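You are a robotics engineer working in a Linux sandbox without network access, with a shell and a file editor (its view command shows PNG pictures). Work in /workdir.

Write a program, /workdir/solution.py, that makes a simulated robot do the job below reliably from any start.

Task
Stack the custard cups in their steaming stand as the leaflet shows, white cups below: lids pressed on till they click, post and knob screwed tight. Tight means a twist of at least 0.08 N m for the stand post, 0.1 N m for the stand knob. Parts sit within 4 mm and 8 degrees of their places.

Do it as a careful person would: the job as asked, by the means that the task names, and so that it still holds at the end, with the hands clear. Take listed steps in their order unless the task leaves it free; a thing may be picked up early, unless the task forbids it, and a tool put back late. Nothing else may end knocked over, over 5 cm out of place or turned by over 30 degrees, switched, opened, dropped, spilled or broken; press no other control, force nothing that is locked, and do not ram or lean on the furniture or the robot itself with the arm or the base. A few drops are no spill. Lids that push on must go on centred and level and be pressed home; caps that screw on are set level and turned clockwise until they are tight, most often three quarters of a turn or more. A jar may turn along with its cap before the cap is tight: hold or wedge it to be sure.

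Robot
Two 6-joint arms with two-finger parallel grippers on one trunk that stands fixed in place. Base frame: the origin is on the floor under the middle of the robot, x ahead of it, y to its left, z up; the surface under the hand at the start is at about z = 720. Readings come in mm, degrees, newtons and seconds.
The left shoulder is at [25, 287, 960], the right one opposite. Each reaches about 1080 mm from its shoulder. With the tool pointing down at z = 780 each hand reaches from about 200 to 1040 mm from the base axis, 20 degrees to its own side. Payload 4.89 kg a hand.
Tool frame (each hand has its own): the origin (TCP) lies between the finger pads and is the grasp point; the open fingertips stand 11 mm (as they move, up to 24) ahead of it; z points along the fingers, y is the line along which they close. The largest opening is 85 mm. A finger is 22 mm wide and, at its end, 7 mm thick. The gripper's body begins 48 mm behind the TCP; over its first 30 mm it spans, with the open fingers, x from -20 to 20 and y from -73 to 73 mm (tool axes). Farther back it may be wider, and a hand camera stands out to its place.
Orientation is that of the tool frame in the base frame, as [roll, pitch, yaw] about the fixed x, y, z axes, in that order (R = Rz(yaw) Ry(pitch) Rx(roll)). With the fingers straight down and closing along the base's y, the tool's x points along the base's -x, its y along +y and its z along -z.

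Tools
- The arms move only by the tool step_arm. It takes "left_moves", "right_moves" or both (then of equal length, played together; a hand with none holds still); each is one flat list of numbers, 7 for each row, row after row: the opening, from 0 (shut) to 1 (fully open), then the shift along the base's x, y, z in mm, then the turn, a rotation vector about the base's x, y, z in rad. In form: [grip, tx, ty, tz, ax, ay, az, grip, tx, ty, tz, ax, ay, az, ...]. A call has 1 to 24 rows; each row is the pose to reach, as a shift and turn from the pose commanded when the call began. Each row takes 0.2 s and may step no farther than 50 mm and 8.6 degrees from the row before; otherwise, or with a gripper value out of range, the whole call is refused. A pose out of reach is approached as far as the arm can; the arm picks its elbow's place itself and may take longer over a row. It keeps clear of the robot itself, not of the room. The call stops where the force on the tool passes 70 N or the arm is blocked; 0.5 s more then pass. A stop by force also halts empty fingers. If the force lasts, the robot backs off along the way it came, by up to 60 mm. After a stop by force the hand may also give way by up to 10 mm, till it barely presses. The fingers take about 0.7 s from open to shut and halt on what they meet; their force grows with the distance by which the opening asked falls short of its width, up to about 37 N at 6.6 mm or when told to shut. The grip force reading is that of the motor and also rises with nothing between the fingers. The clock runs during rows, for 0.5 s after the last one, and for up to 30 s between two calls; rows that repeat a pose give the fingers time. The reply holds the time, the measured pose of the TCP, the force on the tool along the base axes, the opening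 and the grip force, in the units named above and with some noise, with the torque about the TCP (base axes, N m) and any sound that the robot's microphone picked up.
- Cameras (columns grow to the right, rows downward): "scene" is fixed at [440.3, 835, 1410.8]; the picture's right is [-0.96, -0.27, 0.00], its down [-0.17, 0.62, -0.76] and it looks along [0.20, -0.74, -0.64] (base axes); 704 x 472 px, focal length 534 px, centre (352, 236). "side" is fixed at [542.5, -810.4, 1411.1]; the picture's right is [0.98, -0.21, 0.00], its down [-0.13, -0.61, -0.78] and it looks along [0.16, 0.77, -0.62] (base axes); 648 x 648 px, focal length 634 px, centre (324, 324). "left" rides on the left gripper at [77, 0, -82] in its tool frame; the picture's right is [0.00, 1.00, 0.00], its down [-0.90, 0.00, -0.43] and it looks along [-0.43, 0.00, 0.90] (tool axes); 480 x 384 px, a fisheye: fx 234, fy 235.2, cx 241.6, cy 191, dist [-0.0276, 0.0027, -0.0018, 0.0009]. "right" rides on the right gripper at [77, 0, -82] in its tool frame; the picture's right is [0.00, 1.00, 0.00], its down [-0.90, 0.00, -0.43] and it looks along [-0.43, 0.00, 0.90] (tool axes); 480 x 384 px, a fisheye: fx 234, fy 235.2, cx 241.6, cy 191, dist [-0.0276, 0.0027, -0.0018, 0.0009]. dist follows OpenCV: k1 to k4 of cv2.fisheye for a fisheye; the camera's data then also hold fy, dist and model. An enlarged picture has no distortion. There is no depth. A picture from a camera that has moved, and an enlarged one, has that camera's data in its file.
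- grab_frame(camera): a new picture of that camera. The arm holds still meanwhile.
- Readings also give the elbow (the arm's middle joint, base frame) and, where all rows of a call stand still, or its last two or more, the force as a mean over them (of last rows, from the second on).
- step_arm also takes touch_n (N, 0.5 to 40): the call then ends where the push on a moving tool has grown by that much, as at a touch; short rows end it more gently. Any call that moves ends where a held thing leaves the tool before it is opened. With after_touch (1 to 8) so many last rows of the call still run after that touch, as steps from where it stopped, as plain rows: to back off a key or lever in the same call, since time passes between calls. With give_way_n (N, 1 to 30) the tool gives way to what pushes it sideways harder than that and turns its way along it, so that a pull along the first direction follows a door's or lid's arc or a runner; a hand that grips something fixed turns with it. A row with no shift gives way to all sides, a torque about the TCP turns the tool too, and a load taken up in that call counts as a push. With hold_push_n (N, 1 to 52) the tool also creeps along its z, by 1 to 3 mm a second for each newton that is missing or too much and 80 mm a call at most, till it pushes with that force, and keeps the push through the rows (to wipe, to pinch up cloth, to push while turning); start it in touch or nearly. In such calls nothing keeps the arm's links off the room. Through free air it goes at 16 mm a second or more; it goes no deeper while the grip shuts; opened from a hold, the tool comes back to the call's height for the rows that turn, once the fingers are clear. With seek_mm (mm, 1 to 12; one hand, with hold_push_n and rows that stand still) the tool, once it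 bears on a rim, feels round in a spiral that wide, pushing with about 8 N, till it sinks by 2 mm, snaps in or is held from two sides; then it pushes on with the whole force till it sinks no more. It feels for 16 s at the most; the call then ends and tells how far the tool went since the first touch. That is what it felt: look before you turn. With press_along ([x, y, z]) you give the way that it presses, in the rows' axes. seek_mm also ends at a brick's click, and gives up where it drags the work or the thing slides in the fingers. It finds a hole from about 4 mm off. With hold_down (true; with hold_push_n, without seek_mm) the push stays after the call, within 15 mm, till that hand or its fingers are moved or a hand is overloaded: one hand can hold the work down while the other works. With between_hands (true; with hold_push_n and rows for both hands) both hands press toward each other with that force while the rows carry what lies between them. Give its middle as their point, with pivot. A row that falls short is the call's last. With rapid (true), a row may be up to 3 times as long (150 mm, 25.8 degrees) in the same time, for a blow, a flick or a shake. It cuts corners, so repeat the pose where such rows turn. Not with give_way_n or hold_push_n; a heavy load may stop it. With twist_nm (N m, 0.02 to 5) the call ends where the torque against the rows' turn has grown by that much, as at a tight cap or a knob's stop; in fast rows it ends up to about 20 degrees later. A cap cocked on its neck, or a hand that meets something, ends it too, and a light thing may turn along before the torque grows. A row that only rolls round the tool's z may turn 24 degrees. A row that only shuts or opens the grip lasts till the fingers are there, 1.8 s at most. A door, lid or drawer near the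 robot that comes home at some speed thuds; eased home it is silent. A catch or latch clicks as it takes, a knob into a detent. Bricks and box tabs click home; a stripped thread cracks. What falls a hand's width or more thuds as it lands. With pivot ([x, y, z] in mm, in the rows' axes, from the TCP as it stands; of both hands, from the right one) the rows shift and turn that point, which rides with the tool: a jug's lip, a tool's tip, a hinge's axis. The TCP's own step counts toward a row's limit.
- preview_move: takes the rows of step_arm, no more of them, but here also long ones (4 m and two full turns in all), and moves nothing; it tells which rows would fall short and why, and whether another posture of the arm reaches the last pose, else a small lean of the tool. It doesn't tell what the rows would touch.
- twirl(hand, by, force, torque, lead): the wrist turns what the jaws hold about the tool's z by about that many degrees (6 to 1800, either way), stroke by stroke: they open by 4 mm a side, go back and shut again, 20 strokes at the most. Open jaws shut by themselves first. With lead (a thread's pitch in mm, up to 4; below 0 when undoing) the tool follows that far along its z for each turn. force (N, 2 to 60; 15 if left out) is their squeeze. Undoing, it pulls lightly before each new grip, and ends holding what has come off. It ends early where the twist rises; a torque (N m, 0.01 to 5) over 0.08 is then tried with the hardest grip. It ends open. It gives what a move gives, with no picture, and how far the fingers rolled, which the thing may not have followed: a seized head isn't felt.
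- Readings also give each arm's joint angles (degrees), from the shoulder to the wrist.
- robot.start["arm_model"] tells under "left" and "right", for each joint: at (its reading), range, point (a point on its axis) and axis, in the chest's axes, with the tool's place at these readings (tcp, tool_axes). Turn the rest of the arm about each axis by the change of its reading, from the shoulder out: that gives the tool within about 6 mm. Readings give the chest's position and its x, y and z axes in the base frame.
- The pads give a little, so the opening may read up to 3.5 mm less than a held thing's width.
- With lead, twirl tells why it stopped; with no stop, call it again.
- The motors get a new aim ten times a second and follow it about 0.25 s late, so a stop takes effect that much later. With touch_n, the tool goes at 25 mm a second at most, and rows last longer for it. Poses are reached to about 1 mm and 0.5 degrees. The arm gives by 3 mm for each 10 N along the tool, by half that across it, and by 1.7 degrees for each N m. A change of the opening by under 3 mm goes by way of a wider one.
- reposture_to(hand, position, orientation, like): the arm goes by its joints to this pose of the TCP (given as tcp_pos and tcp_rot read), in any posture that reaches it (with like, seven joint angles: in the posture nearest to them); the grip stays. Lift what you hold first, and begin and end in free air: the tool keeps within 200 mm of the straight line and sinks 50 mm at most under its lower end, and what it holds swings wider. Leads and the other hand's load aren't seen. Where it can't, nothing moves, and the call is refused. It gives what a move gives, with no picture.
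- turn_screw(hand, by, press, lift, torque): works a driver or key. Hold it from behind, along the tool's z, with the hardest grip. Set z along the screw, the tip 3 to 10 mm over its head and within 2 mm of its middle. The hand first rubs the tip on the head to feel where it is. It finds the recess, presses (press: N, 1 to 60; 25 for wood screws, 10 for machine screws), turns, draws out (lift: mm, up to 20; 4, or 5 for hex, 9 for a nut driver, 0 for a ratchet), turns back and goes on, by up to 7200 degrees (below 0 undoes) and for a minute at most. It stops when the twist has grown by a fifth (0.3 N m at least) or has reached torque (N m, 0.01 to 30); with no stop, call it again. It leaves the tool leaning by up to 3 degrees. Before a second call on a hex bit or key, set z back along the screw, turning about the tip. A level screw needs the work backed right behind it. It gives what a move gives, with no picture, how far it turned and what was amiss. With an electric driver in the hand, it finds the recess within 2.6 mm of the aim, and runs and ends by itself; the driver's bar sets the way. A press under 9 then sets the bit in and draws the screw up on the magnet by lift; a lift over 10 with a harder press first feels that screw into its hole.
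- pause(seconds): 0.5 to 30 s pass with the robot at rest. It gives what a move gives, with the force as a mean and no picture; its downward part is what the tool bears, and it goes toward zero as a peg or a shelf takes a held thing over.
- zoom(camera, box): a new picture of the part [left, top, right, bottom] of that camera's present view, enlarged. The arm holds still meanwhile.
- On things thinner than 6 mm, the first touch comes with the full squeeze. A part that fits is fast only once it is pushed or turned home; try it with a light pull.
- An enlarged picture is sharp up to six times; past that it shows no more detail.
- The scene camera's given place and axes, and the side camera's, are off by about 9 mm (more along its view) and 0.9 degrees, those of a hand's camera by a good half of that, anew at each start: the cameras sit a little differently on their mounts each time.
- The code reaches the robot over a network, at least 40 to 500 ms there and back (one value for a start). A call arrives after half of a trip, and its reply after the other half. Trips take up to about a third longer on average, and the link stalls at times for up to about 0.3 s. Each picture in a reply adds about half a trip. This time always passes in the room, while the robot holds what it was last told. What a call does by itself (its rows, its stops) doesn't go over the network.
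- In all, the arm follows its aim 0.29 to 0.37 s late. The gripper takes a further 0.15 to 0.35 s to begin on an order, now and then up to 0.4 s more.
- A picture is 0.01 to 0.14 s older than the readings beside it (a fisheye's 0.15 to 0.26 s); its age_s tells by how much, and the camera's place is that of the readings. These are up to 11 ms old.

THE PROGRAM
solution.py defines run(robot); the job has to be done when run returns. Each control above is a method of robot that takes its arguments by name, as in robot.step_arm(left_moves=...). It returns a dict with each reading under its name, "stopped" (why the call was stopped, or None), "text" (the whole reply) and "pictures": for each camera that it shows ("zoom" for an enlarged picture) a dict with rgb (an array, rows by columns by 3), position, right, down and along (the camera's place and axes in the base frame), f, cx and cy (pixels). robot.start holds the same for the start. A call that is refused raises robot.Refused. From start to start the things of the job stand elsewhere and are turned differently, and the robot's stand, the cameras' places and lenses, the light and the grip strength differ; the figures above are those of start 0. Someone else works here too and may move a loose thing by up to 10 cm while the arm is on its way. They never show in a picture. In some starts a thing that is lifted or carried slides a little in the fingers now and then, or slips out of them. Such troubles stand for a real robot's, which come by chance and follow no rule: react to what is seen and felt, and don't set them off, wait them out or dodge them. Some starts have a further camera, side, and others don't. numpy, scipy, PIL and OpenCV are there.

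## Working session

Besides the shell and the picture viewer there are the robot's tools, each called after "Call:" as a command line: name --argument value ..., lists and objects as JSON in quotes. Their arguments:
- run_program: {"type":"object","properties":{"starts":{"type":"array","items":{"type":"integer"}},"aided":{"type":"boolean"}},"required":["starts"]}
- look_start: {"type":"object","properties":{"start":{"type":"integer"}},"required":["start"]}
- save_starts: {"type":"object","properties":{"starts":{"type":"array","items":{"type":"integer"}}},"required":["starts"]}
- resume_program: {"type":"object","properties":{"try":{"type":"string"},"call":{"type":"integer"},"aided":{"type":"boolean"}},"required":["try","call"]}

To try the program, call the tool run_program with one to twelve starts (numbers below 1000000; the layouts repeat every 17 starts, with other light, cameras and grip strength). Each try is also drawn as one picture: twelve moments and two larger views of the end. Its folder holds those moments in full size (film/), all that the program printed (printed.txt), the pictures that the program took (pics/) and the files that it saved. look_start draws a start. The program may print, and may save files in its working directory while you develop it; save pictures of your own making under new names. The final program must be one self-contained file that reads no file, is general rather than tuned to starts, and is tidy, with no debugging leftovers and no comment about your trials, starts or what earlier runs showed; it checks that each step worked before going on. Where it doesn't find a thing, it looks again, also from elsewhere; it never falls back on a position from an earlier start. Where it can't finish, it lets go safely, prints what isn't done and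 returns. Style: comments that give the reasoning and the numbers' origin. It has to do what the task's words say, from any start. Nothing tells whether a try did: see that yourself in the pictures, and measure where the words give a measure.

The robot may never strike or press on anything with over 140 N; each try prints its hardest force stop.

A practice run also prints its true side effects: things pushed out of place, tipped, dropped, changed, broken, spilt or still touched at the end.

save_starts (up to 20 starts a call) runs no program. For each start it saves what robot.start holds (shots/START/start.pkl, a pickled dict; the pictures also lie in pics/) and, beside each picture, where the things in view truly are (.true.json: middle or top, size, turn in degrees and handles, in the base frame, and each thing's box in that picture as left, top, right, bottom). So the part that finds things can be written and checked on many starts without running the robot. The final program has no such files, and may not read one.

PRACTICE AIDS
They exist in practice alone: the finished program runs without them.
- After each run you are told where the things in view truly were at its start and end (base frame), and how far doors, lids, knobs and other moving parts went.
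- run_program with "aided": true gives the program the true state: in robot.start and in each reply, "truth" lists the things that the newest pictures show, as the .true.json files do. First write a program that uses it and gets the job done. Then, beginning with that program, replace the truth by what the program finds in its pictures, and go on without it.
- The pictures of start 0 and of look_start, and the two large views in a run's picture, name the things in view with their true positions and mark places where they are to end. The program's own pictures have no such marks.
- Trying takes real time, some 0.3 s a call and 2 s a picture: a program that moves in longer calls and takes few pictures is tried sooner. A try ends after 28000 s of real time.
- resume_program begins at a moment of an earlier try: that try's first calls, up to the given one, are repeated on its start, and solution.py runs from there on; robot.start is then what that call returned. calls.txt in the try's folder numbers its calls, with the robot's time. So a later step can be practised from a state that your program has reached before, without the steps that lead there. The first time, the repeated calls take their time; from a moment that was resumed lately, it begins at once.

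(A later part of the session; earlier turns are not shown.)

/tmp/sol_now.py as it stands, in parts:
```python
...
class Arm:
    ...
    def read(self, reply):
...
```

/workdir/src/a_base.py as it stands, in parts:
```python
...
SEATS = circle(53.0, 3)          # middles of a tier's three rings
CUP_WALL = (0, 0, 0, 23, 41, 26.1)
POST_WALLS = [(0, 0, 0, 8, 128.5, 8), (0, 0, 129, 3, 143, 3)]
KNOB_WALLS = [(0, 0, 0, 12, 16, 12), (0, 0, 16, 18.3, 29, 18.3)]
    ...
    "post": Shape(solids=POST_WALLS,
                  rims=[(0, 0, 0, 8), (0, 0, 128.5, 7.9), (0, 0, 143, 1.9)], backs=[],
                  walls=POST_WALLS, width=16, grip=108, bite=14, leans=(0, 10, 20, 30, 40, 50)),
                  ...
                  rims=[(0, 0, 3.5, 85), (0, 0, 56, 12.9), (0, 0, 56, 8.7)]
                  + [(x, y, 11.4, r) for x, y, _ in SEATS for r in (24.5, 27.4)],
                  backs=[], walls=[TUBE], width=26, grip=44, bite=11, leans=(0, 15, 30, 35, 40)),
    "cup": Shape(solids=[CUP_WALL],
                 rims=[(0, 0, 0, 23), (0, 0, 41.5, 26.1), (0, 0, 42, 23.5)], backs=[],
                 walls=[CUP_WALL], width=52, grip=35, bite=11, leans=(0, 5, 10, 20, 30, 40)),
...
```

View /tmp/a.png

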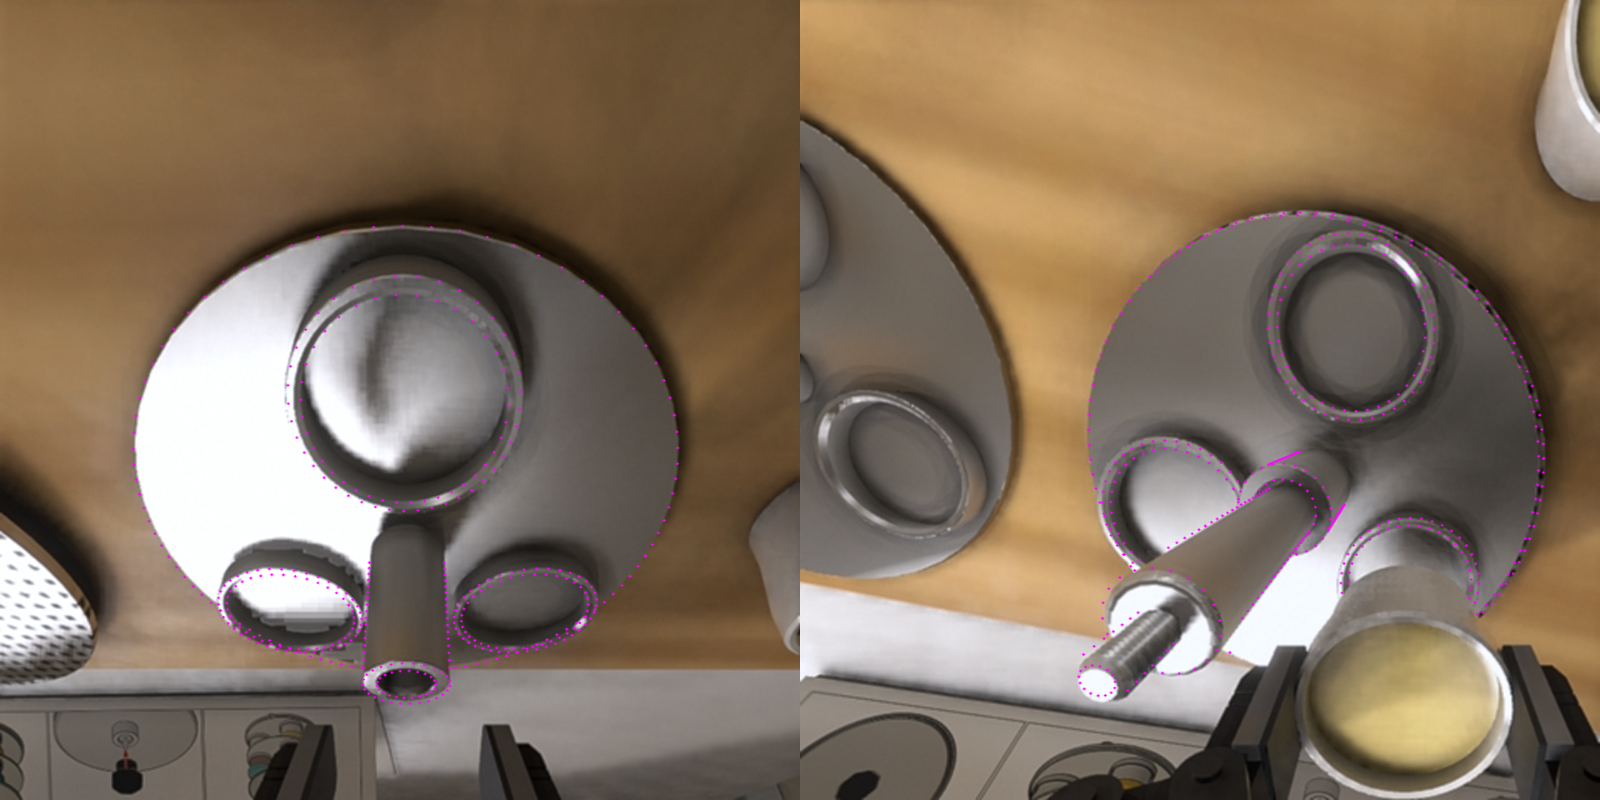

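```bash
cd /workdir && python - <<'EOF'
p='src/a_base.py'; s=open(p).read()
s=s.replace("rims=[(0, 0, 0, 23), (0, 0, 41.5, 26.1), (0, 0, 42, 23.5)]","rims=[(0, 0, 0, 23), (0, 0, 41.5, 26.2), (0, 0, 42, 23.6)]")
s=s.replace("(0, 0, 0, 23, 41, 26.1)","(0, 0, 0, 23, 41, 26.2)")
s=s.replace("(0, 0, 128.5, 7.9)","(0, 0, 128.2, 7.9)").replace("(0, 0, 0, 8, 128.5, 8)","(0, 0, 0, 8, 128, 8)")
s=s.replace("(x, y, 11.4, r) for x, y, _ in SEATS for r in (24.5, 27.4)","(x, y, 11.6, r) for x, y, _ in SEATS for r in (24.6, 27.5)")
open(p,'w').write(s)
EOF
sed -n '/> close_in tier/,/> close_in white/p' runs/011_start1/trace.txt | cut -c1-200 | grep -v TEXT| tail -32; echo; sed -n '/> close_in tier/,/> survey/p' runs/011_start5/trace.txt | cut -c1-200 | grep -v TEXT | tail -36
```

```text
  75  262.6       fit 1 2 tier@[848.3 -58.8 728. ]t0.0y35.1q0.34 d [-0.1 -0.   0. ]
  76  264.5     step_arm r 2r g42  [841.6 -59.6 812.4] F [-0.5  0.5  0.1] T [-0.01, 0.0, -0.02] o 42.1 0.0  
  77  266.5     step_arm r 2r g42 {'touch_n': 4} [841.8 -61.2 786.9] F [-0.1  0.   0.5] T [-0.01, -0.02, 0.01] o 42.1 0.1  
  77  266.5 < close_in True
  77  266.5 > grip right tier@[848.3 -58.8 728. ]t0.0y35.1q0.34
  78  268.5     step_arm r 4r g18  [841.7 -61.  787.1] F [-0.2  0.2  0.1] T [0.09, -0.02, 0.11] o 25.7 23.2  
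  79  270.3     step_arm r 5r g18  [840.9 -60.9 817.7] F [ 0.7 -0.2 -1.6] T [0.02, 0.02, -0.01] o 25.7 23.4  
  79  270.3 < take right
  80  274.8     step_arm r 17r g18  [ 922.4   37.4 1021. ] F [-0.7  0.2 -2. ] T [-0.01, -0.01, 0.04] o 25.7 23.5  
  80  274.8 > sight_stand right post@[828.4 139.8 744.5]t0.0y0.0q0.36
  81  274.8       fit 2 1 pierced foot@[828.  140.3 728. ]t0.0y0.0q0.37 d [-0.4  0.5  0. ]
  82  278.1     step_arm r 9r g18  [822.  136.8 990.8] F [ 0.2 -0.2 -1.2] T [-0.02, 0.01, -0.01] o 25.7 23.6  
  82  278.1 > sight_load right
  83  278.1       fit 1 1 tier@[828.1 140.7 932.3]t0.6y52.3q0.32 d [0.2 0.  0.6]
  83  278.1 > seat right [828.  140.3 742. ] 145.50
  84  279.7     step_arm r 2r g18  [821.9 138.2 957.9] F [ 1.2  0.5 -1.7] T [-0.03, -0.03, -0.02] o 25.7 23.6  
  85  280.9     step_arm r 2r g18  [822.3 136.9 949. ] F [ 0.2 -0.3 -1.4] T [0.01, 0.01, -0.02] o 24.0 19.8  
  85  280.9 > lower right [828.  140.3 742. ]
  86  288.0     step_arm r 7r g18 {'touch_n': 4} [822.2 136.4 803.5] F [ 0.2 -0.3  0.6] T [0.08, -0.04, 0.0] o 24.0 19.7 stopped in row 7 (right hand): the force on the tool changed by as much as was 
  86  288.0 < lower 3.01
  87  296.8     step_arm r 6r g18 {'hold_push_n': 8, 'seek_mm': 3} [820.9 135.3 800.8] F [ 0.2 -0.1  5.1] T [-0.02, 0.01, -0.02] o 24.0 16.8 stopped in row 6 (right hand): it sank and bears again, or 
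  87  296.8 > lower right [827.4 139.3 742. ]
  88  298.1     step_arm r 2r g18 {'touch_n': 4} [820.9 135.2 800.4] F [ 0.5 -0.2 -0.6] T [0.02, -0.04, 0.02] o 24.0 17.2 stopped in row 2 (right hand): the force on the tool changed by as much as was
  88  298.1 < lower 0.00
  88  298.1 < seat True
  89  299.9     step_arm r 3r g42  [820.9 135.2 800.4] F [ 0.  -0.1 -0.1] T [0.0, 0.03, -0.01] o 41.7 0.0  
  90  302.3     step_arm r 8r g42  [ 821.6  134.7 1001.5] F [ 0.   0.1 -0.4] T [-0.04, -0.01, -0.03] o 41.7 0.1  
  90  302.3 > check right tier@[828.  140.3 742. ]t0.0y173.3q0.32
  91  302.3       fit 1 1 tier@[828.  140.  743.6]t0.5y170.7q0.20 d [-0.1 -0.4  1.6]
  91  302.3 > stack_next
  91  302.3 > take [white cup@[691.5 121.7 728.6]t2.3y-0.1q0.33,white cup@[690.2 211.3 730.6]t3.2y-0.1q0.35,white cup@[686.5 289.  727.2]t2.0y-0.1q0.35] [859.7 182.9 744.5] 33
  91  302.3 > close_in white cup@[691.5 121.7 728.6]t2.3y-0.1q0.33 plan(left,-5,350,1.2)

  76  262.6     step_arm l 21r g18  [ 921.6  190.  1020.8] F [ 0.9  0.7 -1.9] T [-0.03, 0.0, 0.0] o 25.8 38.3  
  76  262.6 > sight_stand left post@[878.3 140.4 744.5]t0.0y0.0q0.35
  77  262.6       fit 2 1 pierced foot@[878.3 140.2 728. ]t0.0y0.0q0.37 d [-0.  -0.2  0. ]
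  78  265.0     step_arm l 7r g18  [870.  139.7 992.4] F [-0.7  0.1 -1.5] T [0.01, 0.05, 0.0] o 25.8 38.2  
  78  265.0 > sight_load left
  79  265.0       fit 1 1 tier@[877.1 140.3 933.5]t0.4y53.3q0.32 d [0.5 0.1 0.9]
  79  265.0 > seat left [878.3 140.2 742. ] 145.50
  80  266.5     step_arm l 2r g18  [871.4 140.1 958.6] F [ 0.3  0.5 -1.8] T [-0.01, 0.04, 0.05] o 25.8 38.2  
  81  267.6     step_arm l 2r g18  [872.  138.8 950.2] F [-0.7  0.5 -1.8] T [0.0, -0.02, -0.01] o 25.8 37.8  
  81  267.6 > lower left [878.3 140.2 742. ]
  82  273.1     step_arm l 7r g18 {'touch_n': 4} [871.8 140.  838.4] F [-0.5 -0.6 -2.4] T [-0.02, 0.02, -0.01] o 25.8 38.1 stopped in row 5 (left hand): the force on the tool changed by as much as was
  82  273.1 < lower 37.48
  83  281.9     step_arm l 6r g18 {'hold_push_n': 8, 'seek_mm': 3} [870.5 139.  803.5] F [-1.4  0.4  4.3] T [-0.09, -0.04, 0.02] o 25.1 36.8 stopped in row 6 (left hand): it sank and bears again, or i
  83  281.9 > lower left [877.8 139.7 742. ]
  84  283.0     step_arm l 2r g18 {'touch_n': 4} [870.5 139.  803.5] F [0.5 0.5 0.9] T [0.02, 0.0, 0.0] o 25.1 36.9 stopped in row 2 (left hand): the force on the tool changed by as much as was asked;
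  84  283.0 < lower 2.68
  85  289.9     step_arm l 6r g18 {'hold_push_n': 8, 'seek_mm': 3} [870.1 140.2 803.1] F [1.  1.1 6.1] T [-0.04, -0.09, 0.05] o 24.1 32.7 stopped in row 6 (left hand): it sank and bears again, or is h
  85  289.9 > lower left [877.8 140.8 742. ]
  86  291.1     step_arm l 2r g18 {'touch_n': 4} [870.2 140.1 803.1] F [0.9 0.1 0.9] T [-0.01, -0.13, 0.02] o 24.1 33.2 stopped in row 2 (left hand): the force on the tool changed by as much as was as
  86  291.1 < lower 2.32
  86  291.1 < seat True
  87  292.8     step_arm l 3r g42  [870.2 140.1 803.1] F [0.3 0.1 0.1] T [0.0, -0.01, 0.01] o 42.8 0.1  
  88  295.1     step_arm l 8r g42  [ 870.7  140.2 1003.4] F [-0.3 -0.6 -0.1] T [0.02, 0.0, 0.0] o 42.8 0.0  
  88  295.1 > check left tier@[878.3 140.2 742. ]t0.0y173.7q0.32
  89  295.1       fit 1 1 tier@[877.7 140.4 743.7]t0.9y168.1q0.26 d [-0.6  0.2  1.7]
  89  295.1 > stack_next
  89  295.1 > take [white cup@[740.3 122.6 729.1]t3.0y0.3q0.34,white cup@[743.6 212.3 728.8]t4.9y-0.0q0.34,white cup@[740.2 306.  726.7]t1.7y0.0q0.35] [909.7 182.9 744.5] 33
  89  295.1 > close_in white cup@[740.2 306.  726.7]t1.7y0.0q0.35 plan(left,-5,0,2.5)
  90  301.4     step_arm l 14r g68  [741.3 304.4 854.7] F [-0.3  0.9 -0.6] T [0.01, -0.01, 0.01] o 68.8 0.0  
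  91  301.4       fit 1 1 white cup@[738.8 305.2 730.2]t0.5y-0.0q0.39 d [-0.1  0.   0.3]
  92  303.6     step_arm l 5r g68  [740.6 305.3 807.5] F [-0.3  0.3 -0.4] T [-0.02, -0.03, 0.02] o 68.6 0.0  
  93  303.6       fit 1 1 cup@[736.7 304.4 731. ]t7.7y0.0q0.03 d [-2.1 -0.8  0.8]
  93  303.6 > recover
  94  305.4     step_arm l 3r g79  [740.6 305.3 807.6] F [ 0.  -0.1 -0.1] T [-0.02, -0.02, 0.0] o 78.8 0.0  
  95  307.1     step_arm l 5r g79  [740.3 305.1 866.6] F [0.9 0.  0. ] T [0.0, 0.04, 0.0] o 78.8 0.0  
  95  307.1 > survey
```

```bash
cd /workdir && grep -n "recover\|survey\|chart\|close_in\|set_down" runs/011_start17/trace.txt | cut -c1-150 | tail -24; sed -n '/^ 16[0-9] /p' runs/011_start17/trace.txt | cut -c1-170 | head -30
```

```text
216: 126  379.3 > survey
224: 137  404.0 < survey [pierced foot@[830.4  54.4 728. ]t0.0y0.7q0.26,post@[830.4  54.4 744.5]t0.0y0.7q0.26,tier@[829.8  53.4 742. ]t0.0y172.2q0.22,
225: 137  404.0 > chart
226: 137  404.0 < chart [pierced foot@[830.4  54.4 728. ]t0.0y0.0q0.26,post@[830.4  54.4 744.5]t0.0y0.7q0.26,tier@[829.8  53.4 742. ]t0.0y172.2q0.22,t
229: 137  404.0 > close_in white cup@[693.2 127.1 729.4]t2.2y-0.0q0.35 plan(left,-5,350,1.4)
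238: 143  432.8 < close_in True
243: 145  437.1 > recover
245: 146  440.1 > set_down left [650.  80. 728.]
255: 152  450.2 > survey
263: 163  474.4 < survey [pierced foot@[830.4  54.4 728. ]t0.0y0.0q0.26,post@[830.4  54.4 744.5]t0.0y0.7q0.26,tier@[829.8  53.4 742. ]t0.0y172.2q0.22,
264: 163  474.4 > chart
265: 163  474.4 < chart [pierced foot@[830.4  54.4 728. ]t0.0y0.0q0.26,post@[830.4  54.4 744.5]t0.0y0.7q0.26,tier@[829.8  53.4 742. ]t0.0y172.2q0.22,t
268: 163  474.4 > close_in white cup@[649.8  77.6 729.3]t2.7y-0.0q0.36 plan(left,-5,340,1.4)
277: 169  499.9 < close_in True
282: 171  504.2 > recover
284: 172  507.4 > set_down left [650.  80. 728.]
294: 178  517.1 > survey
302: 189  541.5 < survey [pierced foot@[830.4  54.4 728. ]t0.0y0.0q0.26,post@[830.4  54.4 744.5]t0.0y0.7q0.26,tier@[829.8  53.4 742. ]t0.0y172.2q0.22,
303: 189  541.5 > chart
304: 189  541.5 < chart [pierced foot@[830.4  54.4 728. ]t0.0y0.0q0.26,post@[830.4  54.4 744.5]t0.0y0.7q0.26,tier@[829.8  53.4 742. ]t0.0y172.2q0.22,t
307: 189  541.5 > close_in white cup@[650.6  78.7 728.6]t1.2y-0.0q0.36 plan(left,-5,340,1.3)
316: 195  568.6 < close_in True
321: 197  572.7 > recover
323: 198  575.9 > set_down left [650.  80. 728.]
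 160  471.1     step_arm l 14r g85  [ 689.9  184.2 1059.7] F [ 0.7  0.7 -0.1] T [0.04, 0.01, 0.03] o 85.3 0.0  
 162  474.4     step_arm l 10r g85  [ 689.8  443.8 1059.2] F [-0.8 -0.2 -0.1] T [-0.01, 0.01, 0.01] o 85.3 0.0  
 163  474.4 < survey [pierced foot@[830.4  54.4 728. ]t0.0y0.0q0.26,post@[830.4  54.4 744.5]t0.0y0.7q0.26,tier@[829.8  53.4 742. ]t0.0y172.2q0.22,tier@[ 830.5 -155.3  728
 163  474.4 > chart
 163  474.4 < chart [pierced foot@[830.4  54.4 728. ]t0.0y0.0q0.26,post@[830.4  54.4 744.5]t0.0y0.7q0.26,tier@[829.8  53.4 742. ]t0.0y172.2q0.22,tier@[ 831.  -155.3  728.
 163  474.4 > stack_next
 163  474.4 > take [white cup@[603.8  -2.5 729.4]t1.6y0.0q0.37,white cup@[649.8  77.6 729.3]t2.7y-0.0q0.36,white cup@[680.7  -8.9 729. ]t1.9y-0.0q0.35] [862.3  95.3 744.5
 163  474.4 > close_in white cup@[649.8  77.6 729.3]t2.7y-0.0q0.36 plan(left,-5,340,1.4)
 164  493.0     step_arm l 19r g68  [653.7  83.  858.2] F [-0.5 -1.   0.1] T [0.03, 0.01, 0.02] o 68.3 0.0  
 165  493.0       fit 1 1 white cup@[649.6  80.6 730. ]t1.1y0.0q0.37 d [-0.1  0.1  0.1]
 166  495.7     step_arm l 5r g68  [652.2  81.5 808.4] F [ 0.  -0.5 -0.2] T [-0.01, 0.04, 0.0] o 68.3 0.1  
 167  495.7       fit 1 1 cup@[649.9  80.  729.6]t0.8y0.0q0.37 d [ 0.2 -0.6 -0.4]
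 167  495.7       fit 1 2 white cup@[649.8  80.3 729.8]t0.8y0.0q0.35 d [ 0.2 -0.3 -0.2]
 167  495.7       fit 1 2 white cup@[650.9  79.8 728. ]t0.0y0.0q0.28 d [ 1.1 -0.5  0. ]
 168  497.8     step_arm l 2r g68  [652.8  80.1 798.5] F [ 0.8  0.5 -0.6] T [0.0, 0.01, -0.02] o 68.3 0.0  
 169  499.9     step_arm l 2r g68 {'touch_n': 4} [651.1  79.4 772.6] F [-0.2 -0.5 -0.4] T [0.01, 0.0, -0.01] o 68.3 0.0  
 169  499.9 < close_in True
 169  499.9 > grip left white cup@[650.9  79.8 728. ]t0.0y0.0q0.28
```

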